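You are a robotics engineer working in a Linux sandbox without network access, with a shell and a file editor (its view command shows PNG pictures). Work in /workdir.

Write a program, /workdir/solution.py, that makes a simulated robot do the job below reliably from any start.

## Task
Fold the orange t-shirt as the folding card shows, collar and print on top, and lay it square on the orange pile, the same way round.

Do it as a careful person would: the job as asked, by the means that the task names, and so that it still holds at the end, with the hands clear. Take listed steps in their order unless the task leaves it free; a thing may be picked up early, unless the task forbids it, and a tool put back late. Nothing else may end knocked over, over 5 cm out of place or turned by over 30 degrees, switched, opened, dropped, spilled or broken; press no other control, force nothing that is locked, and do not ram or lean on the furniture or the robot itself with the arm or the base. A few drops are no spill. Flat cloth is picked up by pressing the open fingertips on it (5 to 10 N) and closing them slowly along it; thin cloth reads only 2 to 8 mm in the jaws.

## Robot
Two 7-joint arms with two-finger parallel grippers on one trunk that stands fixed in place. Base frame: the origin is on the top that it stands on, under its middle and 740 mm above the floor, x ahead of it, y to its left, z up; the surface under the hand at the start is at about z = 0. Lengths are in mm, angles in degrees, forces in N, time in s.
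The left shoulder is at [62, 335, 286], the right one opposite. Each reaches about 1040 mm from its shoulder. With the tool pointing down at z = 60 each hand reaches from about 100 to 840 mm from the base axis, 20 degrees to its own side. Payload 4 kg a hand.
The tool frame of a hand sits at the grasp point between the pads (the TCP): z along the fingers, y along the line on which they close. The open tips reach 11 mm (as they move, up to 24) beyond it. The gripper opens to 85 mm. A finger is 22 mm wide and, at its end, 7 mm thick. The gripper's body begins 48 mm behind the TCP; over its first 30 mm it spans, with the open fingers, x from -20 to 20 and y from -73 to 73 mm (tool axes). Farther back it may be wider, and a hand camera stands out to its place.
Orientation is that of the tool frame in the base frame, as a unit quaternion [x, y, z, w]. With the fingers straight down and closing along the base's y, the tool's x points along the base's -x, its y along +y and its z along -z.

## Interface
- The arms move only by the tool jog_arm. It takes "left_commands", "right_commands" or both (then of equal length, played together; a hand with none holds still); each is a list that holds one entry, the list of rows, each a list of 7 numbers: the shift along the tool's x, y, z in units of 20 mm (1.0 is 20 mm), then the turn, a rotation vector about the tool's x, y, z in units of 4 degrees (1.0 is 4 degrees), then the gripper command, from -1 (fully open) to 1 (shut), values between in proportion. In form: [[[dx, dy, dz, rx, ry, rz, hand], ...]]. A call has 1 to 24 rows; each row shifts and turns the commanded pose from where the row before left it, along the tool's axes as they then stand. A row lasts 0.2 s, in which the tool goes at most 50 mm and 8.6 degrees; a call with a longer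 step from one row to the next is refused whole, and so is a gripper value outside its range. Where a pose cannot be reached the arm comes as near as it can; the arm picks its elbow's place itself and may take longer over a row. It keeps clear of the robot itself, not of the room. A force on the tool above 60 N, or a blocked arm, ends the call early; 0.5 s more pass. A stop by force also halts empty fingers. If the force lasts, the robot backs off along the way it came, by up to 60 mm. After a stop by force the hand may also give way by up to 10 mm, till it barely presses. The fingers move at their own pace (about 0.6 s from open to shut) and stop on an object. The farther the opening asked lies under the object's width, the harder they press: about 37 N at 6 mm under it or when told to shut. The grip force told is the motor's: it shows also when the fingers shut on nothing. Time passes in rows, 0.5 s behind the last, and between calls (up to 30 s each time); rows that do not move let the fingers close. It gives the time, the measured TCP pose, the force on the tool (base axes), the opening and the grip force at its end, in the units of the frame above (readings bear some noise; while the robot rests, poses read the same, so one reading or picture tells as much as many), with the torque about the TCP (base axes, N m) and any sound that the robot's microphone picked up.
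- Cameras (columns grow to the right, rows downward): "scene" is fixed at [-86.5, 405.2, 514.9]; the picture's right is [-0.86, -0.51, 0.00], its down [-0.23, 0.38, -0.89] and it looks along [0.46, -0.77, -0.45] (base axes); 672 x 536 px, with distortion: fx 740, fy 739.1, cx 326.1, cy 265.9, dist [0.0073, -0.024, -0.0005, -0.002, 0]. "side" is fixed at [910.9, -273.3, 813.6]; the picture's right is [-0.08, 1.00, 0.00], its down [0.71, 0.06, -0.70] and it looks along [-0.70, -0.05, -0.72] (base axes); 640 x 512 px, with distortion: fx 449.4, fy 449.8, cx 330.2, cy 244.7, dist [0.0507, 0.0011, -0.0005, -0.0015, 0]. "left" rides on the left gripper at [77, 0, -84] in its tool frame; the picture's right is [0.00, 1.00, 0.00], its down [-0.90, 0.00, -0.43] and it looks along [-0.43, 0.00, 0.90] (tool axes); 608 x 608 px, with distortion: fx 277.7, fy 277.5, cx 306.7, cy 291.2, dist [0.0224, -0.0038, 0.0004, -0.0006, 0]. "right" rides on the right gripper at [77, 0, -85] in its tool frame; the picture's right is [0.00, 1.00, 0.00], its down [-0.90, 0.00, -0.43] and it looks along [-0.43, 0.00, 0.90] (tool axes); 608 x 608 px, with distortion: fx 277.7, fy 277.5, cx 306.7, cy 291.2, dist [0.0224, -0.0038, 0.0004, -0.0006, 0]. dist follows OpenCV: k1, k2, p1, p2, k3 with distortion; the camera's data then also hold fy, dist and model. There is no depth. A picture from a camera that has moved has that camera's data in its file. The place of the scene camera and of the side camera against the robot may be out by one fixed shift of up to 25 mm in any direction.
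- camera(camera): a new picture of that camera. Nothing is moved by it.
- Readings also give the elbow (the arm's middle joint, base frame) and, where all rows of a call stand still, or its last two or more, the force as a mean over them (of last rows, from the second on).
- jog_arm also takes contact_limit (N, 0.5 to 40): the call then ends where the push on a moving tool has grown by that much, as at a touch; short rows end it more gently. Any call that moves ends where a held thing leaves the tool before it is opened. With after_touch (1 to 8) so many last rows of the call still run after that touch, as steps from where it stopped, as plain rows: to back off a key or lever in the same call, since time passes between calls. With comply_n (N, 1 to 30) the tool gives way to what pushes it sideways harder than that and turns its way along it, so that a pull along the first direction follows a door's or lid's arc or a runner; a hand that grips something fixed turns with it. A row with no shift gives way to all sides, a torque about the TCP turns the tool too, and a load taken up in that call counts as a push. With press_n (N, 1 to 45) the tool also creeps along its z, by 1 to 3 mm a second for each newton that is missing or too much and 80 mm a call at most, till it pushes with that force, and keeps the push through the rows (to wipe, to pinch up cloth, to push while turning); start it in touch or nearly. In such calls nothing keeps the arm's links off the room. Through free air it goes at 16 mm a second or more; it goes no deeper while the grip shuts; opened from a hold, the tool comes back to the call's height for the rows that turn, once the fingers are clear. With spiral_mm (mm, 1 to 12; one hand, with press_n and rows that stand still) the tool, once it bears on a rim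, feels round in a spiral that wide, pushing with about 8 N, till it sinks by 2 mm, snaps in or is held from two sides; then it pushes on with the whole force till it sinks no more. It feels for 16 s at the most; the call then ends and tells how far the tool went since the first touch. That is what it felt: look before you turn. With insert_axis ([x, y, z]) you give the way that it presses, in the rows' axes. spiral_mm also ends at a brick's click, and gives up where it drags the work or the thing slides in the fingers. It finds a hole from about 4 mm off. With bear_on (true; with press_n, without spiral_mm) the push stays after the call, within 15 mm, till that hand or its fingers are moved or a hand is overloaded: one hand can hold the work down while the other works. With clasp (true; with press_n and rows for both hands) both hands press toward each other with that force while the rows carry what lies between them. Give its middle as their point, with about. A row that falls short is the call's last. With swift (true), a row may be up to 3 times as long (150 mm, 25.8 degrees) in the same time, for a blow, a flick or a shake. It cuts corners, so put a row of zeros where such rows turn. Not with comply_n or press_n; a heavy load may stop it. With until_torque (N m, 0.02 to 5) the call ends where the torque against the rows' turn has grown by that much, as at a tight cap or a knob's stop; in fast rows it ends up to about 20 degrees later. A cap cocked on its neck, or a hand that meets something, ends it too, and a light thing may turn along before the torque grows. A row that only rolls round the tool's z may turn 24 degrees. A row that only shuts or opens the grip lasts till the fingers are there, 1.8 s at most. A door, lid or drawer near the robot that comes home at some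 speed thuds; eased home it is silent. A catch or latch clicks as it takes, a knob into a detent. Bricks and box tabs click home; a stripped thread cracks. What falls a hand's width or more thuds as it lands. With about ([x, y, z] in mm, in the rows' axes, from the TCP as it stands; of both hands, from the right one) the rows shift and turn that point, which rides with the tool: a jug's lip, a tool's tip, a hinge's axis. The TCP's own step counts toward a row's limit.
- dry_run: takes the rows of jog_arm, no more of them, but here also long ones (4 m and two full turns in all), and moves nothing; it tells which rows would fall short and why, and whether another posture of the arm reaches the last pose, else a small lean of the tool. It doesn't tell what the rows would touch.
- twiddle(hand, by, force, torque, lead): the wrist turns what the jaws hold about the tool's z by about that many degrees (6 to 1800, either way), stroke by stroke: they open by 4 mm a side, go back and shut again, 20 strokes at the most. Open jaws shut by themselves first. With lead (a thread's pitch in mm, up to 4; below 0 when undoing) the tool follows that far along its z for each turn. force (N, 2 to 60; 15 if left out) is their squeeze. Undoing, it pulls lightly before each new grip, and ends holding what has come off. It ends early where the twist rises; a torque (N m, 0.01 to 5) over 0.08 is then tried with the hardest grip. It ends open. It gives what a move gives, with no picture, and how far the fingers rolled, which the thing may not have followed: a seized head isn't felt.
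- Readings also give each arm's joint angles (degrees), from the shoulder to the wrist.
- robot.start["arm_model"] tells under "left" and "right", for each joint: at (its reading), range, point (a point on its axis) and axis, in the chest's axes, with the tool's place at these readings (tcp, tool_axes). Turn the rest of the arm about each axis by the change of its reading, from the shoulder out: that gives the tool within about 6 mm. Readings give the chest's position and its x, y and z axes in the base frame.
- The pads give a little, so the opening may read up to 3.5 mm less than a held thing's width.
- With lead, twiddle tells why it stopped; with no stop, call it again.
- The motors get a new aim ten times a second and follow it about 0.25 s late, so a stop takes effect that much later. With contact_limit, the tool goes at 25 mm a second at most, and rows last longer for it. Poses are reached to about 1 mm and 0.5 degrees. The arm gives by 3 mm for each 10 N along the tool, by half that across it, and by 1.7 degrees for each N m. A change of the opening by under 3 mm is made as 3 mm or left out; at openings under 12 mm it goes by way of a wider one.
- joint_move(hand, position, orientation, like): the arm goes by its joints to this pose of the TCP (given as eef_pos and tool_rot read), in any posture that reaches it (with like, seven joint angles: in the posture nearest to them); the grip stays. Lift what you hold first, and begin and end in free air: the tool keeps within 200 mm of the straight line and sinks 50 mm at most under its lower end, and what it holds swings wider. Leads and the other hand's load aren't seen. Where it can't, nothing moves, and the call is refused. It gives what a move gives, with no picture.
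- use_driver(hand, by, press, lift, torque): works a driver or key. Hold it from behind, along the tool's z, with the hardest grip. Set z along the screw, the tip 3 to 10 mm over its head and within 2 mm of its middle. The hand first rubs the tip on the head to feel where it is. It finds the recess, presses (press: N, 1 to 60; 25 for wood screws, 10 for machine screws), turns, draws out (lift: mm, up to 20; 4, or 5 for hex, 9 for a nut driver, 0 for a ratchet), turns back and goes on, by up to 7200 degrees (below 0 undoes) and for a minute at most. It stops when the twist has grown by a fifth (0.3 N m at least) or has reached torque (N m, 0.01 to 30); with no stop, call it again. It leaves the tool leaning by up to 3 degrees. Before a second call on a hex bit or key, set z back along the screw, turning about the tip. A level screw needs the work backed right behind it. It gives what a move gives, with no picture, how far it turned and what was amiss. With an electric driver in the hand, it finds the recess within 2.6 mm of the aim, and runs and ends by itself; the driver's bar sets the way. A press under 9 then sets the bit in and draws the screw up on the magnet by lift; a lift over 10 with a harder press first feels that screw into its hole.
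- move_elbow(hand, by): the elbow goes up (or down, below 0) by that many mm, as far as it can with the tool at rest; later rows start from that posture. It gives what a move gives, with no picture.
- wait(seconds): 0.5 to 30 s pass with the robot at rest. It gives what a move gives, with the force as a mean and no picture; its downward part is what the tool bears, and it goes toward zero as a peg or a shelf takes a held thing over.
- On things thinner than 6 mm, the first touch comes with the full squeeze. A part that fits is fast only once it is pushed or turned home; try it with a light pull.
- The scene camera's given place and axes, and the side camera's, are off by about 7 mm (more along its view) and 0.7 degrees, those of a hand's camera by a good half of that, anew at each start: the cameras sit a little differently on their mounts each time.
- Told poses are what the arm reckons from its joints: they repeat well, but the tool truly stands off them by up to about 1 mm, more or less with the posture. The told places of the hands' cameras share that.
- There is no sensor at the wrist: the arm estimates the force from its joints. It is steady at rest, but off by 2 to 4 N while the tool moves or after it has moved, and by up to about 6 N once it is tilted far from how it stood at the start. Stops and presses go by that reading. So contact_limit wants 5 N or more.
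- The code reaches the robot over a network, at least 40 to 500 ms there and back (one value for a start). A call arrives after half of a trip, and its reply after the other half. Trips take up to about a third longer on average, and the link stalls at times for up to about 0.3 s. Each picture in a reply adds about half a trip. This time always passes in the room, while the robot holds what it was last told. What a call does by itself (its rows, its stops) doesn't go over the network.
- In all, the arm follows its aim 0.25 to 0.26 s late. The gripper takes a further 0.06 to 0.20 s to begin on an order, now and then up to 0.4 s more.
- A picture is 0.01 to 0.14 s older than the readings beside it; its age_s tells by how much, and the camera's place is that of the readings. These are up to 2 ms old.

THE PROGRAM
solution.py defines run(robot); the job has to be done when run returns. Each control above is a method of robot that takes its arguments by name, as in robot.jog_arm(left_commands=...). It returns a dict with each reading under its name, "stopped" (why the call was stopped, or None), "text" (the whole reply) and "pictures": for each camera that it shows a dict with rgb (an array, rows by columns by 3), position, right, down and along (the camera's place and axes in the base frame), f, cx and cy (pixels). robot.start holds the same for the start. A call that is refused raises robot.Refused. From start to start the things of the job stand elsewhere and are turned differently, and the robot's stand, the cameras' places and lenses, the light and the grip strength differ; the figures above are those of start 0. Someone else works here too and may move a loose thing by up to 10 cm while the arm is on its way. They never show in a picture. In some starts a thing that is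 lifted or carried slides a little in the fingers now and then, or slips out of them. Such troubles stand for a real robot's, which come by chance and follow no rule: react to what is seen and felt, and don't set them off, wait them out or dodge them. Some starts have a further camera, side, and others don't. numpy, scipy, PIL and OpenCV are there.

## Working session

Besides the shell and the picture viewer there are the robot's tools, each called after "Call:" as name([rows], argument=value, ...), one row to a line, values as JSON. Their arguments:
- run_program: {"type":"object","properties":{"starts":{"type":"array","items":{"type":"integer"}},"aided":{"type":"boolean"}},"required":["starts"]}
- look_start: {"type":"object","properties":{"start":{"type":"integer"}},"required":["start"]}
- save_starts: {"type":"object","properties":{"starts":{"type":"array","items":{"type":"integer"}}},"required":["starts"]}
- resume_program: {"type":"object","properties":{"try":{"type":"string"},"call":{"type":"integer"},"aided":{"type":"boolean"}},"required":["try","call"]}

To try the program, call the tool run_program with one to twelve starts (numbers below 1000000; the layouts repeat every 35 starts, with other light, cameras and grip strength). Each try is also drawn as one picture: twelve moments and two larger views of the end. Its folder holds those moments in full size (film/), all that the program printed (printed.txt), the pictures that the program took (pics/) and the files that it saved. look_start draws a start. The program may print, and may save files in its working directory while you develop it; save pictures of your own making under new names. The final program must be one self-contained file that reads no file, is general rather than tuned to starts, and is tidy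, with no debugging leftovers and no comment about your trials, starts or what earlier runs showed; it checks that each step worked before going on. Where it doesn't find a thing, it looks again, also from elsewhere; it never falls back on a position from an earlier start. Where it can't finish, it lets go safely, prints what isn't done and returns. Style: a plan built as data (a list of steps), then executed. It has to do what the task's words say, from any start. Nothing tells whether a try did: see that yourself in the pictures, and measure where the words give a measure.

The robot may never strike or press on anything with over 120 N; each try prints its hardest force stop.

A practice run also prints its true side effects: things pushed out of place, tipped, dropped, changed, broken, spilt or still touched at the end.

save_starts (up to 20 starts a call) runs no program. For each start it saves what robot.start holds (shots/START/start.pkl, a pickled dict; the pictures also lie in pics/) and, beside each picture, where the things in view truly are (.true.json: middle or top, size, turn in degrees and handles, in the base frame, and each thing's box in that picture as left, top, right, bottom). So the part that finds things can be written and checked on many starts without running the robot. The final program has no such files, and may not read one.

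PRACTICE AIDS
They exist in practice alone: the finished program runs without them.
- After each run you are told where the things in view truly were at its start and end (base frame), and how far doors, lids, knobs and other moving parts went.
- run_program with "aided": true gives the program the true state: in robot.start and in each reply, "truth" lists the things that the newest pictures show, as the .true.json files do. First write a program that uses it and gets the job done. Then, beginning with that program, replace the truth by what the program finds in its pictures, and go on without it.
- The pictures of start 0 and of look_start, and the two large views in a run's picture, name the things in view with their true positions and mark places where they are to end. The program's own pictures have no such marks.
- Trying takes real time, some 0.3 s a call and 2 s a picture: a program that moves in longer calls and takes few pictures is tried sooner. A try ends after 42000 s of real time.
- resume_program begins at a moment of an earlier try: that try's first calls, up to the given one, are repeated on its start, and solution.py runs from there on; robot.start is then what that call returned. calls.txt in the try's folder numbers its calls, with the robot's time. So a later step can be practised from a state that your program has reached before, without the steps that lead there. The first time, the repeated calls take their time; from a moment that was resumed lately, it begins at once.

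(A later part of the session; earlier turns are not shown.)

```bash
cd /workdir; cat src/d_planning.py src/e_strokes.py
```

```text
# ---------------------------------------------------------------- choosing postures

STANDING_HEIGHT = 275.0
OVERHANG = 75.0  # of an arm beyond the top's far edge
WRIST_TO_TCP = 309.0


@dataclass
class Stroke:
    """One way for a hand to do something: named runs of poses, and what speaks against this way."""
    cost: float
    phases: dict
    tilt: tuple = None
    posture: np.ndarray = None
    balls: np.ndarray = None

    @property
    def poses(self):
        return [pose for run in self.phases.values() for pose in run]


def crowding(room, wanted):
    return np.where(room < -4, np.inf, (np.maximum(wanted - room, 0) / 10) ** 2)


class Planner:
    """Picks strokes and postures that keep off the joint stops, the robot and what stands on the table."""

    def __init__(self, start):
        self.arms = {hand: Arm(start, hand) for hand in HANDS}
        self.pile = None
        self.table = TableMap()
        self.random = np.random.default_rng(0)

    def room(self, hand, balls, floor=None):
        """Free millimetres round an arm. The fingers may touch the table and the pile unless a floor is given."""
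        other = self.arms[HANDS[hand == "left"]]
        fixed, own = np.vstack([MAST_BALLS, other.column]), self.arms[hand].column
        rooms = [gaps(balls, RADII, fixed[:, :3], fixed[:, 3]),
                 gaps(balls[..., ON_HAND, :], RADII[ON_HAND], own[:, :3], own[:, 3])]
        counted = RADII > (16 if floor is None else 0)
        centres, radii = balls[..., counted, :], RADII[counted]
        rooms.append((centres[..., 2] - radii).min(-1) + (20 if floor is None else -floor))
        if self.pile:
            beyond = np.concatenate([np.abs(self.pile.frame.local(centres)) - self.pile.size / 2 - 8,
                                     centres[..., 2:] - self.pile.top + (15 if floor is None else -30)], -1)
            rooms.append((np.linalg.norm(np.maximum(beyond, 0), axis=-1) - radii).min(-1))
        aside = self.table.read(self.table.to_standing, centres) + np.clip(centres[..., 2], 0, 200) / 5
        rooms.append((np.hypot(aside, np.maximum(centres[..., 2] - STANDING_HEIGHT, 0)) - radii).min(-1))
        rooms.append((self.table.depth + OVERHANG - centres @ self.table.away - radii).min(-1))
        return np.min(rooms, 0)

    def rate(self, hand, strokes, now):
        """The strokes that the hand can do, each in every fit posture, the best first."""
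        arm = self.arms[hand]
        seeds = [arm.postures(stroke.poses[0]) for stroke in strokes]
        index = np.repeat(np.arange(len(strokes)), len(seeds[0]))
        places, axes, openings = (np.array([[getattr(pose, name) for pose in stroke.poses] for stroke in strokes])[index]
                                  for name in ("p", "R", "gap"))
        q = wrap(arm.track(np.vstack(seeds), places[:, 0], axes[:, 0], 12)[0])
        first, balls, least = q, np.zeros((*openings.shape, len(RADII), 3)), np.full((2, len(q)), np.inf)
        alive = np.arange(len(q))
        for k in range(places.shape[1]):
            q, miss = arm.track(q, places[alive, k], axes[alive, k], 3)
            balls[alive, k] = arm.balls(q, openings[alive, k])
            least[:, alive] = np.minimum(least[:, alive], [self.room(hand, balls[alive, k]), arm.slack(q)])
            fit = (miss < 3) & (least[0, alive] > -4) & (least[1, alive] > 2)
            alive, q = alive[fit], q[fit]
            if not len(alive):
                return []
        costs = (crowding(least[0], 22) + crowding(2.5 * least[1], 28) + np.abs(first - now).sum(1) / 800
                 + (np.maximum(560 - balls[:, :, 4, 2].mean(1), 0) / 150) ** 2)
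        rated = [replace(strokes[index[k]], cost=strokes[index[k]].cost + costs[k], posture=first[k], balls=balls[k])
                 for k in alive]
        return sorted(rated, key=lambda stroke: stroke.cost)

    def choose(self, alternatives, now):
        """Each alternative lists strokes for both hands; gives the cost and the best pair that keeps apart."""
        best = (np.inf, None)
        for strokes in alternatives:
            rated = {}
            for hand in HANDS:
                rated[hand] = self.rate(hand, strokes[hand], now[hand])[:70]
                if not rated[hand] or rated[hand][0].cost > best[0]:
                    break
            else:
                rights = np.array([stroke.balls[::2] for stroke in rated["right"]])
                for left in rated["left"]:
                    if left.cost + rated["right"][0].cost < best[0]:
                        apart = gaps(left.balls[::2], RADII, rights, RADII).min(1)
                        costs = left.cost + crowding(apart, 14) + [stroke.cost for stroke in rated["right"]]
                        if costs.min() < best[0]:
                            best = (costs.min(), {"left": left, "right": rated["right"][costs.argmin()]})
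        return best

    def unease(self, alternatives, frame, places):
        """A quick guess at how awkward the strokes would be with the frame moved to each of the places."""
        def of_hand(hand, stroke):
            tools = np.array([pose.p for pose in stroke.poses if pose.p[2] < 60])
            wrists = np.array([pose.p - WRIST_TO_TCP * pose.R[:, 2] for pose in stroke.poses if pose.p[2] < 60])
            reach = np.linalg.norm(carried(wrists, frame, places) - self.arms[hand].points[1], axis=2)
            off_mast = np.linalg.norm(carried(tools, frame, places)[..., :2] - [30, 0], axis=2)
            return sum((np.maximum(short, 0).max(1) / 35) ** 2 for short in (285 - reach, reach - 670, 1.5 * (150 - off_mast)))
        return np.min([sum(of_hand(hand, strokes[0]) for hand, strokes in alternative.items())
                       for alternative in alternatives], 0)

    def route(self, hand, start, goal, other, gap):
        """Postures to go through, by the joints, past the other arm's balls; None if there is no way."""
        arm, shares = self.arms[hand], np.linspace(0, 1, 17)[:, None]

        def rooms(q):
            balls = arm.balls(q, gap)
            return np.stack([self.room(hand, balls), self.room(hand, balls, floor=70), gaps(balls, RADII, other, RADII) - 5], 1)

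        def is_free(a, b):
            q = (a[:, None] + shares * (b - a)[:, None]).reshape(-1, 7)
            tool = arm.chain(q)[0].reshape(len(a), -1, 3)
            line = tool[:, :1] + shares * (tool[:, -1:] - tool[:, :1])
            strays = np.linalg.norm(tool - line, axis=2).max(1) > 170
            sinks = tool[..., 2].min(1) < line[..., 2].min(1) - 35
            return (rooms(q) >= wanted).reshape(len(a), -1).all(1) & ~strays & ~sinks

        at_start, at_goal = rooms(np.array([start, goal]))
        if at_goal[2] < -10:
            return None
        wanted = np.minimum(np.minimum(at_start, at_goal) - 3, 15)
        if is_free(start[None], goal[None])[0]:
            return [goal]
        for spread in (0.6, 1.0, 1.5):
            vias = start + self.random.uniform(0, 1, (120, 1)) * (goal - start)
            vias += spread * self.random.normal(0, [20, 18, 15, 18, 12, 18, 25], vias.shape)
            vias = vias[arm.slack(vias) > 5]
            vias = vias[is_free(np.tile(start, (len(vias), 1)), vias) & is_free(vias, np.tile(goal, (len(vias), 1)))]
            if len(vias):
                return [min(vias, key=lambda q: np.linalg.norm(q - start) + np.linalg.norm(q - goal)), goal]
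        return None


# ---------------------------------------------------------------- strokes

T = dict(hem=22, bite=60, rolls=(5, 8), filled=10, force=7, inset=25, foot=10, short=0, low=12, gap=28, sweep=45, lean=15, pitch0=0)
HOVER = 115.0
PITCHES = (0, 10, -10, 20, -20, 30, -30)
CAMERA_PLACE = np.array([77.0, 0.0, -84.5])
CLEAR_SIGHT = np.array([-0.122, 0.0, 0.993])  # middle of what a hand's camera sees past the fingers


@dataclass
class Pile:
    frame: Frame
    size: np.ndarray
    top: float


@dataclass
class Pinch:
    """The inner finger stays on the point; the outer one starts on the table beyond the edge and closes on it."""
    point: np.ndarray
    out: np.ndarray
    gap: float
    rolls: tuple = (2, 2)
    filled: float = 3.0

    def axes(self, flip, pitch, roll):
        return turn(np.cross(UP, self.out), roll) @ turn(self.out, pitch) @ upright(flip * self.out)

    def phases(self, flip, pitch):
        def pose(share, z):
            roll, gap = np.interp(share, [0, 1], self.rolls), np.interp(share, [0, 1], [self.gap, self.filled])
            return tips_at(self.point + self.out * gap / 2 * np.cos(np.radians(roll)) + z * UP, self.axes(flip, pitch, roll), gap)
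        rows = max(4, round((self.gap - self.filled) / 9))
        closing = [pose(k / rows, 1) for k in range(rows + 1)]
        return {"down": [pose(0, z) for z in (HOVER, 70, 25, 1)], "close": closing[:-1] + [replace(closing[-1], gap=0.0)]}


def arch(start, end, count, rise):
    """Points of a pointed arch, with the share of the way: cloth led along it is never pulled taut."""
    for angle in np.linspace(0, np.pi, count + 1)[1:]:
        x, z = np.cos(angle), np.sin(angle)
        norm = (abs(x) ** 1.5 + z ** 1.5) ** (2 / 3)
        yield angle / np.pi, start + (end - start) * (1 - x / norm) / 2 + UP * rise * z / norm


def let_go(last, onward, gap, sweep):
    """Opens, strokes the curled edge out flat with the trailing finger, and lifts off."""
    opened = Pose(last.p + onward * (gap / 2 - 2), last.R, gap)
    ahead = lambda way, dz: replace(opened, p=opened.p + way * onward + dz * UP)
    return [opened, ahead(0.5, 0), ahead(sweep / 2, 0), ahead(sweep, 0), ahead(sweep + 8, 30), ahead(sweep + 8, 70),
            ahead(sweep + 8, HOVER - 5)]


def fold_strokes(pinch, target, rows, height):
    """Pinches an edge, leads it over to the target and lets it go there at this height."""
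    strokes = []
    for flip, pitch in itertools.product((1, -1), PITCHES):
        rise = 0.425 * np.linalg.norm(target - pinch.point)
        over = [tips_at(point, pinch.axes(flip, pitch, pinch.rolls[1] * (1 - share)), 0.0)
                for share, point in arch(pinch.point + 2 * UP, target + height * UP, rows, rise)]
        phases = {**pinch.phases(flip, pitch), "over": over, "off": let_go(over[-1], -pinch.out, 17 + pinch.filled, 40)}
        strokes.append(Stroke((pitch / 14) ** 2, phases))
    return strokes


def tilted(frame, flip, pitch, lean):
    """The tool's axes closing along the frame's u, with the wrist swung to its left (pitch) and ahead (lean)."""
    return turn(frame.v, lean) @ turn(frame.u, -pitch) @ upright(-flip * frame.u)


def lay_phases(pile, length, v, flip, pitch, lean):
    """Stands a shirt that hangs by its shoulders on the pile's near end and lays it down toward the collar."""
    frame, hang = pile.frame, length - T["bite"]
    R, v = tilted(frame, flip, pitch, lean), v - 12 * np.sin(np.radians(pitch))
    foot, end = T["foot"] - length / 2, hang - T["short"] - length / 2
    poses = [tips_at(frame.at(foot, v, pile.top + hang + rise), R, 0.0) for rise in (35, 5)]
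    quarter = list(arch(frame.at(2 * foot - end, v, pile.top + T["low"]), frame.at(end, v, pile.top + T["low"]), 14, hang - T["low"]))[7:]
    poses += [tips_at(point, R, 0.0) for _, point in quarter]
    opened = tips_at(frame.at(end + T["gap"] / 2 - 4, v, pile.top + T["low"]), R, T["gap"])
    ahead = lambda way, dz: replace(opened, p=opened.p + way * frame.u + dz * UP)
    w = T["sweep"]
    off = [opened, ahead(0.5, 0), ahead(w / 2, 0), ahead(w, 0), ahead(w + 8, 30), ahead(w + 8, 70), ahead(w, HOVER)]
    return {"poise": poses[:1], "lay": poses[1:], "off": off}


def lay_strokes(pile, length, v, tilts):
    return [Stroke(((pitch - T["pitch0"] * (v > 0)) / 30) ** 2 + ((lean - T["lean"]) / 35) ** 2, lay_phases(pile, length, v, flip, pitch, lean), (flip, pitch, lean))
            for flip, pitch, lean in tilts]


def carry_strokes(packet, length, pile, v, layings):
    """Pinches one shoulder of the folded shirt, lifts it over its fold, and goes on into one of the layings."""
    hang, strokes = length - T["bite"], []
    foot = Frame(packet.at(-length / 2, 0), pile.frame.yaw + wrap(packet.yaw + 180 - pile.frame.yaw))
    goal = Frame(pile.frame.at(T["foot"] - length / 2, 0), pile.frame.yaw)
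    pinch = Pinch(foot.at(-hang, v), -foot.u, T["bite"] + 10, T["rolls"], T["filled"])
    for laying, first in itertools.product(layings, (0, 10, -10)):
        (flip, pitch, lean), high = laying.tilt, pile.top + hang + 35
        rising = list(arch(pinch.point + 2 * UP, foot.at(hang, v), 14, hang))[:7] + [(0.5, foot.at(0, v, high))]
        lift = [tips_at(point, pinch.axes(flip, first, pinch.rolls[1] * (1 - 2 * share)), 0.0) for share, point in rising]
        across = []
        for share in np.linspace(0, 1, 7)[1:-1]:
            frame, now = foot.toward(goal, share), first + share * (pitch - first)
            point = frame.at(0, v - 12 * np.sin(np.radians(now - first)), high)
            across.append(tips_at(point, tilted(frame, flip, now, share * lean), 0.0))
        phases = {**pinch.phases(flip, first), "peek": lift[:2], "lift": lift[2:], "across": across, **laying.phases}
        strokes.append(Stroke(laying.cost + (first / 14) ** 2, phases, laying.tilt))
    return strokes


def slide_strokes(point, frame, moved, z):
    """Presses the open fingertips on cloth and takes it from one frame to another."""
    strokes, (u, v) = [], frame.local(point)
    for closing in (0, 90, 180, 270):
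        def pose(share, height):
            now = frame.toward(moved, share)
            return tips_at(now.at(u, v, height), upright(heading(now.yaw + closing)), 80.0)
        phases = {"down": [pose(0, height) for height in (z + HOVER, z + 70, z + 28, z + 5)],
                  "along": [pose(share, z + 5) for share in np.linspace(0, 1, 8)],
                  "off": [pose(1, height) for height in (z + 28, z + 70, z + HOVER)]}
        strokes.append(Stroke(0.0 if closing % 180 else 0.7, phases))
    return strokes


def look_strokes(frame, half_size, z, swings=None, pan=0.0, nearest=380.0):
    """Holds the camera over the frame's origin, high enough to see this far along and across it; then pans aside."""
    strokes, target = [], frame.at(0, 0, z)
    for swing, aside, shift in itertools.product(swings or range(0, 360, 45), (0, 70, 140), {pan, -pan}):
        upward = heading(frame.yaw + swing)
        tall, wide = (np.abs([way @ frame.u, way @ frame.v]) @ half_size for way in (upward, np.cross(UP, upward)))
        eye = target + UP * max(nearest, 2.1 * tall, 1.15 * wide) + aside * unit(flat(np.array([150, -200, 0]) - target))
        sight = unit(target - eye)
        across = unit(np.cross(sight, upward))
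        R = np.stack([np.cross(across, sight), across, sight], 1) @ turn([0, 1, 0], np.degrees(np.arcsin(-CLEAR_SIGHT[0])))
        place = eye - R @ CAMERA_PLACE
        phases = {"look": [Pose(place, R, 85.0)], "pan": [Pose(place + shift * flat(across), R, 85.0)]}
        strokes.append(Stroke((aside / 60) ** 2 + (eye[2] - z - nearest) / 100, phases))
    return strokes


def rest_strokes(arm):
    """Keeps a hand up near its own shoulder, out of the way."""
    shoulder, side = arm.points[1], np.sign(arm.points[1, 1])
    return [Stroke(0.0, {"rest": [Pose(flat(shoulder) + [170, side * 50, 350], upright(heading(closing)), 85.0)]})
            for closing in (0, 90, 180, 270)]
```

```bash
cd /workdir; cat src/f_body.py src/g_job.py src/h_run.py
```

```text
# ---------------------------------------------------------------- moving

class Body:
    """The robot's hands and cameras, in the base frame."""

    def __init__(self, robot):
        self.robot = robot
        self.now = robot.start
        self.planner = Planner(robot.start)
        self.asked = {hand: self.opening(hand) for hand in HANDS}
        self.mount = np.zeros(6)

    def call(self, name, **arguments):
        self.now = getattr(self.robot, name)(**arguments)
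        return self.now["stopped"]

    def pose(self, hand):
        return Pose(np.array(self.now[hand + "_eef_pos"], float),
                    Rotation.from_quat(self.now[hand + "_tool_rot"]).as_matrix(), self.asked[hand])

    def joints(self, hand):
        return np.array(self.now[hand + "_joint angles"], float)

    def opening(self, hand):
        return float(self.now[hand + "_opening"])

    def balls(self, hand, q=None):
        return self.planner.arms[hand].balls((self.joints(hand) if q is None else q)[None], self.opening(hand))[0]

    def view(self, picture):
        parts = [MAST_BALLS] + [part for hand, arm in self.planner.arms.items()
                                for part in (arm.column, np.c_[self.balls(hand), RADII])]
        return View(picture, np.vstack(parts))

    def snap(self, camera):
        return self.view(self.robot.camera(camera=camera)["pictures"][camera])

    def play(self, paths, step=48.0, **options):
        """Leads the hands through their lists of poses together. Gives the reason if that was cut short."""
        rows, last = {hand: [] for hand in paths}, {hand: self.pose(hand) for hand in paths}
        for goals in zip(*paths.values()):
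            count = max(rows_needed(last[hand], goal, step) for hand, goal in zip(paths, goals))
            for hand, goal in zip(paths, goals):
                for k in range(count):
                    a, b = last[hand], between(last[hand], goal, 1 / (count - k))
                    spin = np.degrees(Rotation.from_matrix(a.R.T @ b.R).as_rotvec())
                    grip = np.clip(1 - goal.gap / 42.5, -1, 1)
                    rows[hand].append(np.r_[a.R.T @ (b.p - a.p) / 20, spin / 4, grip].tolist())
                    last[hand] = b
        for first in range(0, max(map(len, rows.values())), 24):
            part = {hand: rows[hand][first:first + 24] for hand in paths}
            stopped = self.call("jog_arm", **{hand + "_commands": [part[hand]] for hand in paths}, **options)
            self.asked.update({hand: (1 - part[hand][-1][6]) * 42.5 for hand in paths})
            if stopped:
                return stopped
        return None

    def perform(self, strokes, phase, **options):
        """Plays one phase of the strokes that have it."""
        return self.play({hand: stroke.phases[phase] for hand, stroke in strokes.items() if phase in stroke.phases}, **options)

    def press(self, strokes, phase, force):
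        """Plays a phase with the fingertips pressing, from the height at which they stand."""
        paths = {}
        for hand, stroke in strokes.items():
            if phase in stroke.phases:
                run = stroke.phases[phase]
                paths[hand] = [pose.raised(self.pose(hand).p[2] - run[0].p[2]) for pose in run[:1] + run]
        return self.play(paths, step=25.0, press_n=force)

    def choose(self, alternatives):
        """A hand that an alternative leaves out goes to rest."""
        resting = {hand: rest_strokes(arm) for hand, arm in self.planner.arms.items()}
        return self.planner.choose([{**resting, **strokes} for strokes in alternatives],
                                   {hand: self.joints(hand) for hand in HANDS})

    def itinerary(self, legs):
        """Postures for the legs (hand, goal) in turn, or None if one of them has no way."""
        at, stops = {hand: self.joints(hand) for hand in HANDS}, []
        for hand, goal in legs:
            other = HANDS[hand == "left"]
            way = self.planner.route(hand, at[hand], goal, self.balls(other, at[other]), self.opening(hand))
            if way is None:
                return None
            stops += [(hand, q) for q in way]
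            at[hand] = goal
        return stops

    def take_up(self, strokes):
        """Brings both arms, one at a time, into the postures in which their strokes begin."""
        resting = self.choose([{}])[1]
        goals, rests = ([(hand, chosen[hand].posture) for hand in HANDS] for chosen in (strokes, resting))
        orders = (goals, goals[::-1], [rests[1], *goals], [rests[0], *goals[::-1]], rests + goals, rests[::-1] + goals[::-1])
        stops = next((stops for stops in map(self.itinerary, orders) if stops is not None), None)
        if stops is None:
            raise Trouble("the arms find no free way")
        for hand, q in stops:
            p, R = (part[0] for part in self.planner.arms[hand].chain(q[None])[:2])
            if np.linalg.norm(p - self.pose(hand).p) < 6 and np.abs(q - self.joints(hand)).max() < 10:
                continue
            stopped = self.call("joint_move", hand=hand, position=p.tolist(),
                                orientation=Rotation.from_matrix(R).as_quat().tolist(), like=q.tolist())
            if stopped:
                raise Trouble(f"the {hand} arm was stopped on its way: {stopped}")

    def get_ready(self, alternatives):
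        """Picks the best of the alternatives, goes to its start and gives its strokes."""
        strokes = self.choose(alternatives)[1]
        if strokes is None:
            raise Trouble("it lies out of the arms' reach")
        self.take_up(strokes)
        return strokes


# ---------------------------------------------------------------- the job

SURVEY_SPOTS = ((380, -200), (380, 150), (450, -450), (200, -450))
SIDE_BITE, HEM_BITE = 26.0, 30.0
HOLDING = 0.8  # least opening with cloth in the jaws


def is_printed(patch):
    return patch.printed


def is_plain(patch):
    return not patch.printed


def is_spread(patch):
    return not patch.printed and patch.area > 70000


class Job:
    def __init__(self, robot):
        self.body = Body(robot)
        self.planner = self.body.planner
        self.table = self.planner.table
        self.frame = None   # of the shirt: at the middle of its hem, later in the middle of the folded shirt
        self.patch = None   # the shirt as last seen
        self.length = self.width = None
        self.sides = {}     # where its edges lie along v: 1 on the left, -1 on the right

    # ------------------------------------------------------------ looking

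    def sight(self, centre, z, reach, wanted):
        """A new picture, and of the wanted things in it the one nearest to the centre."""
        view = self.body.snap("right").remounted(self.body.mount)
        self.table.add(view)
        found = filter(wanted, view.patches(centre, z, reach, 1.25))
        return view, min(found, key=lambda patch: np.linalg.norm(patch.centre - centre), default=None)

    def look(self, frame, half_size, z, wanted, swings=None, pan=0.0):
        """Sights from above that show the wanted thing whole; looks from higher up and elsewhere if need be."""
        for attempt in range(4):
            size = np.array(half_size, float) + 45 * attempt
            strokes = self.body.get_ready([{"right": look_strokes(frame, size, z, swings if attempt < 2 else None, pan)}])
            sights = []
            for phase in ("look", "pan") if pan else ("look",):
                if phase == "pan" or self.body.opening("right") < 80:
                    self.body.perform(strokes, phase)
                sights.append(self.sight(frame.origin, z, np.linalg.norm(size) + 110, wanted))
            if all(patch and not patch.cut for _, patch in sights):
                return sights
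            if sights[0][1]:
                frame = Frame(sights[0][1].centre, frame.yaw + 45 * attempt)
        raise Trouble("it cannot be seen whole")

    def look_at_shirt(self):
        spread = [abs(self.sides[sign]) + (130 if abs(self.sides[sign]) > 130 else 45) for sign in (1, -1)]
        middle = Frame(self.frame.at(self.length / 2, (spread[0] - spread[1]) / 2), self.frame.yaw)
        self.patch = self.look(middle, (self.length / 2 + 35, np.mean(spread)), 3.0, is_plain)[0][1]

    def settle_frame(self, sides):
        """Lays the frame on the hem and on those of the shirt's sides whose place is known."""
        patch = self.patch
        frame = Frame(patch.centre, patch.squared(self.frame.yaw))
        frame = Frame(frame.at(np.median(patch.edge(frame, 0, -1, -50, 50)), 0), frame.yaw)
        for _ in range(2):
            edges = {sign: patch.edge(frame, 1, sign, 20, 220) for sign in sides}
            slope = np.mean([np.median(edge[-20:] - edge[:20]) / (4 * (len(edge) - 20)) for edge in edges.values()])
            aside = np.mean([np.median(edge) - self.sides[sign] for sign, edge in edges.items()]) - 120 * slope
            frame = Frame(frame.at(0, aside), frame.yaw + np.degrees(slope))
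            frame = Frame(frame.at(np.median(patch.edge(frame, 0, -1, -70, 70)), 0), frame.yaw)
        self.frame = frame

    def look_at_pile(self, pan=0.0):
        pile = self.planner.pile
        sights = self.look(pile.frame, pile.size / 2 + 40, pile.top - 11, is_printed, pan=pan)
        if pan:
            heights = np.arange(5.0, 160.0, 0.5)
            prints = [np.array([view.onto(patch.white.mean(0), z) for z in heights]) for view, patch in sights]
            pile.top = heights[np.linalg.norm(prints[0] - prints[1], axis=1).argmin()] + 5
        patch = sights[0][1].seen_at(sights[0][0], pile.top - 11)
        frame, *size = patch.rectangle(patch.print_heading())
        self.planner.pile = Pile(frame, np.array(size), pile.top)

    # ------------------------------------------------------------ steps

    def find_things(self):
        for hand in HANDS:
            self.table.add(self.body.view(self.body.now["pictures"][hand]))
        for spot in SURVEY_SPOTS:
            middle = Frame(np.array([*spot, 0.0]), 0.0)
            self.body.get_ready([{"right": look_strokes(middle, np.array([280, 500]), 0.0)}])
            view = self.body.snap("right")
            self.table.add(view)
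            for patch in view.patches(middle.origin, 3.0, 700, 2.5):
                if patch.printed and not self.planner.pile:
                    centre = flat(view.onto(patch.white.mean(0), 60.0))
                    self.planner.pile = Pile(Frame(centre, patch.squared()), np.array([240.0, 240.0]), 60.0)
                elif is_spread(patch) and (self.patch is None or patch.area > self.patch.area):
                    self.patch = patch
            if self.planner.pile and self.patch:
                return
        raise Trouble("the shirt or its pile is nowhere to be seen")

    def measure_shirt(self):
        """Looks at the flat shirt with the hand turned three ways, which also tells how the camera sits."""
        for _ in range(3):
            sights = []
            for swings, pan in (((0,), 140.0), ((90, 270), 0.0), ((180,), 0.0)):
                middle = Frame(self.patch.centre, self.patch.collar_heading())
                sights += self.look(middle, (260, 290), 3.0, is_spread, swings, pan)
                self.patch = sights[-1][1]
            fix, misfit = fit_mount([view for view, _ in sights], [patch.rim for _, patch in sights], 3.0)
            if misfit < 1.5:
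                break
        else:
            raise Trouble("the pictures of the shirt do not agree")
        self.body.mount = fix
        self.patch = sights[-1][0].remounted(fix).patches(self.patch.centre, 3.0, 450, 1.25)[0]
        self.frame = Frame(self.patch.centre, self.patch.collar_heading())
        hem = np.median(self.patch.edge(self.frame, 0, -1, -50, 50))
        left, right = (np.median(self.patch.edge(self.frame, 1, sign, hem + 20, hem + 220)) for sign in (1, -1))
        self.sides = {1: (left - right) / 2, -1: (right - left) / 2}
        self.settle_frame((1, -1))
        self.length = self.patch.edge(self.frame, 0, 1, -80, 80).max()
        self.table.find_far_edge(Frame(self.patch.centre, self.frame.yaw))

    def measure_pile(self):
        """Two sights of the pile's print tell its height."""
        self.look_at_pile(pan=130.0)

    def slide(self, moved):
        """Takes the shirt to another frame with the fingertips pressed on it."""
        point = self.patch.centre
        if abs(moved.yaw - self.frame.yaw) < 45:
            way = carried(point[None], self.frame, [moved])[0, 0] - point
            ahead = self.frame.local(self.frame.origin + way) / max(np.linalg.norm(way), 40) * [0.2 * self.length, 15]
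            point = self.frame.at(*(self.frame.local(point) + ahead))
        strokes = slide_strokes(point, self.frame, moved, 2.0)
        strokes = self.body.get_ready([{hand: strokes} for hand in HANDS])
        self.body.perform(strokes, "down")
        self.body.press(strokes, "along", 6)
        self.body.perform(strokes, "off")
        self.frame = moved

    def better_place(self, ways, later=None, limit=6.0, spins=range(-20, 21, 10)):
        """Where to slide the shirt so that the arms can work on it well, or None if it may stay."""
        cost = self.body.choose(ways(self.frame))[0] if 0 in spins else np.inf
        if cost < limit:
            return None
        frame, centre, pile = self.frame, self.patch.centre, self.planner.pile
        steps = np.array(list(itertools.product(range(-160, 161, 20), range(-160, 161, 20), spins)), float)
        places = [Frame(centre + du * frame.u + dv * frame.v + turn(UP, spin) @ (frame.origin - centre), frame.yaw + spin)
                  for du, dv, spin in steps]
        effort, fits = np.linalg.norm(steps * [1, 1, 3 * (0 in spins)], axis=1) / 60, True
        for share in (0.25, 0.5, 0.75, 1.0):
            rims = carried(self.patch.rim[::12], frame, [frame.toward(place, share) for place in places])
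            off_pile = np.linalg.norm(np.maximum(np.abs(pile.frame.local(rims)) - pile.size / 2, 0), axis=2).min(1)
            fits &= (self.table.read(self.table.to_edge, rims).min(1) > 10) & (off_pile > 35 * share)
        effort += (np.maximum(70 - self.table.read(self.table.to_standing, rims).min(1), 0) / 25) ** 2
        if later:
            effort += 0.6 * self.planner.unease(later(frame), frame, places)
        guesses = np.where(fits, effort + self.planner.unease(ways(frame), frame, places), np.inf)
        best = (cost - 1.5, None)
        for _ in range(6):
            k = guesses.argmin()
            if np.isfinite(guesses[k]):
                total = self.body.choose(ways(places[k]))[0] + effort[k] / 2
                best = min(best, (total, places[k]), key=lambda pair: pair[0])
                guesses[np.linalg.norm((steps - steps[k]) * [1, 1, 2], axis=1) < 29] = np.inf
        return best[1]

    def pinch(self, strokes, force=7):
        """Whether every hand that pinches has cloth in its jaws afterwards."""
        stopped = self.body.perform(strokes, "down") or self.body.press(strokes, "close", force)
        return not stopped and self.holds(strokes)

    def holds(self, strokes):
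        return all(self.body.opening(hand) >= HOLDING for hand, stroke in strokes.items() if "close" in stroke.phases)

    def undo_pinch(self, strokes):
        for stroke in strokes.values():
            if "close" in stroke.phases:
                stroke.phases["undo"] = [pose.raised(2) for pose in stroke.phases["close"][::-1]] + stroke.phases["down"][-2::-1]
        self.body.perform(strokes, "undo")

    def finish_phase(self, strokes, phase):
        """Plays a phase to its end although a hand loses its hold."""
        paths = {hand: stroke.phases[phase] for hand, stroke in strokes.items() if phase in stroke.phases}
        for _ in range(3):
            if not self.body.play(paths):
                return
            done = 1 + np.argmin(sum(np.array([np.linalg.norm(pose.p - self.body.pose(hand).p) for pose in path])
                                     for hand, path in paths.items()))
            paths = {hand: path[min(done, len(path) - 1):] for hand, path in paths.items()}
        raise Trouble("the arms are held up")

    def fold(self, ways):
        strokes = self.body.get_ready(ways(self.frame))
        if not self.pinch(strokes):
            return self.undo_pinch(strokes)
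        self.finish_phase(strokes, "over")
        self.finish_phase(strokes, "off")

    def side_ways(self, sign, line):
        """How the hands can fold in what lies beyond the line on one side; None if nothing does."""
        corner = np.median(self.patch.edge(self.frame, 1, sign, 10, 40)) * sign
        tip = self.patch.outermost(self.frame, [0, sign]) * [1, sign]
        grips = [(18.0, corner - SIDE_BITE)] if corner > line + 22 else []
        grips += [(tip[0] - 7, tip[1] - SIDE_BITE - 2)] if tip[1] > line + 22 and tip[0] > 150 else []

        def ways(frame):
            strokes = [fold_strokes(Pinch(frame.at(u, sign * v), sign * frame.v, SIDE_BITE + 11),
                                    frame.at(u, sign * (2 * line + 7 - v)), 10, 10) for u, v in grips]
            return [dict(zip(hands, strokes)) for hands in (HANDS, HANDS[::-1])]
        return ways if grips else None

    def hem_ways(self, frame):
        spread = self.planner.pile.size[1] / 2 - 25
        return [{hand: fold_strokes(Pinch(frame.at(HEM_BITE, sign * spread), -frame.u, HEM_BITE + 12, (4, 4), 7),
                                    frame.at(self.length - HEM_BITE - T["hem"], sign * spread), 14, 18)
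                 for hand, sign in zip(HANDS, (1, -1))}]

    def fold_side(self, sign):
        line = self.planner.pile.size[1] / 2 + 2
        for _ in range(5):
            self.look_at_shirt()
            self.settle_frame((-sign,))
            ways = self.side_ways(sign, line)
            if ways is None:
                self.sides[sign] = np.median(self.patch.edge(self.frame, 1, sign, 20, 220))
                return
            place = self.better_place(ways, self.hem_ways if sign > 0 else None)
            if place:
                self.slide(place)
            else:
                self.fold(ways)
        raise Trouble("the side does not stay folded")

    def look_at_packet(self):
        self.patch = self.look(self.frame, (160, 140), 9.0, is_plain)[0][1]
        self.frame, self.length, self.width = self.patch.rectangle(self.frame.yaw)

    def fold_hem(self):
        for attempt in range(5):
            if attempt:
                self.look_at_shirt()
            middle = (self.sides[1] + self.sides[-1]) / 2
            self.sides = {sign: side - middle for sign, side in self.sides.items()}
            if np.ptp(self.frame.local(self.patch.rim)[:, 0]) < 0.7 * self.length:
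                self.frame = Frame(self.patch.centre, self.frame.yaw)
                self.look_at_packet()
                return
            self.settle_frame((1, -1))
            place = self.better_place(self.hem_ways, limit=8.0)
            if place:
                self.slide(place)
            else:
                self.fold(self.hem_ways)
        raise Trouble("the hem does not stay folded")

    def carry_ways(self):
        """How both hands can take the folded shirt from a frame to the pile, with the tilts that suit the pile's place."""
        pile, layings = self.planner.pile, {}
        places = {hand: sign * (self.width / 2 - T["inset"]) for hand, sign in zip(HANDS, (1, -1))}
        for hand, pitches in zip(HANDS, ((0, 12, 24, 36, 48, 60, 72), (15, 0, -15, -30))):
            strokes = lay_strokes(pile, self.length, places[hand], itertools.product((1, -1), pitches, range(-30, 61, 15)))
            best = list(dict.fromkeys(stroke.tilt for stroke in self.planner.rate(hand, strokes, self.body.joints(hand))))[:8]
            layings[hand] = [stroke for stroke in strokes if stroke.tilt in best]
            if not best:
                raise Trouble("the pile lies out of the arms' reach")
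        return lambda frame: [{hand: carry_strokes(frame, self.length, pile, places[hand], layings[hand]) for hand in HANDS}]

    def swivel(self):
        """Turns the folded shirt on the table till its collar faces the robot."""
        yaws = (170, 180, 190)
        spins = [spin for yaw in yaws for spin in (yaw - self.frame.yaw) % 360 - np.array([0, 360]) if abs(spin) <= 180]
        place = self.better_place(self.carry_ways(), spins=spins)
        if place is None:
            raise Trouble("there is no room to turn the folded shirt")
        self.slide(place)

    def turn_onto_pile(self):
        for _ in range(4):
            self.look_at_pile()
            self.look_at_packet()
            ways = self.carry_ways()
            place = self.better_place(ways, limit=14.0)
            if place:
                self.slide(place)
                continue
            strokes = self.body.get_ready(ways(self.frame))
            if not self.pinch(strokes, T["force"]):
                self.undo_pinch(strokes)
                continue
            self.after("close")
            for phase in ("peek", "lift", "across", "poise", "lay", "off"):
                self.finish_phase(strokes, phase)
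                self.after(phase)
            return
        raise Trouble("the folded shirt cannot be picked up")


PLAN = [
    ("find the shirt and its pile", Job.find_things, ()),
    ("measure the shirt", Job.measure_shirt, ()),
    ("measure the pile", Job.measure_pile, ()),
    ("fold the right side and sleeve in", Job.fold_side, (-1,)),
    ("fold the left side and sleeve in", Job.fold_side, (1,)),
    ("fold the hem up to the collar", Job.fold_hem, ()),
    ("bring the collar round", Job.swivel, ()),
    ("turn the shirt over onto the pile", Job.turn_onto_pile, ()),
]
```

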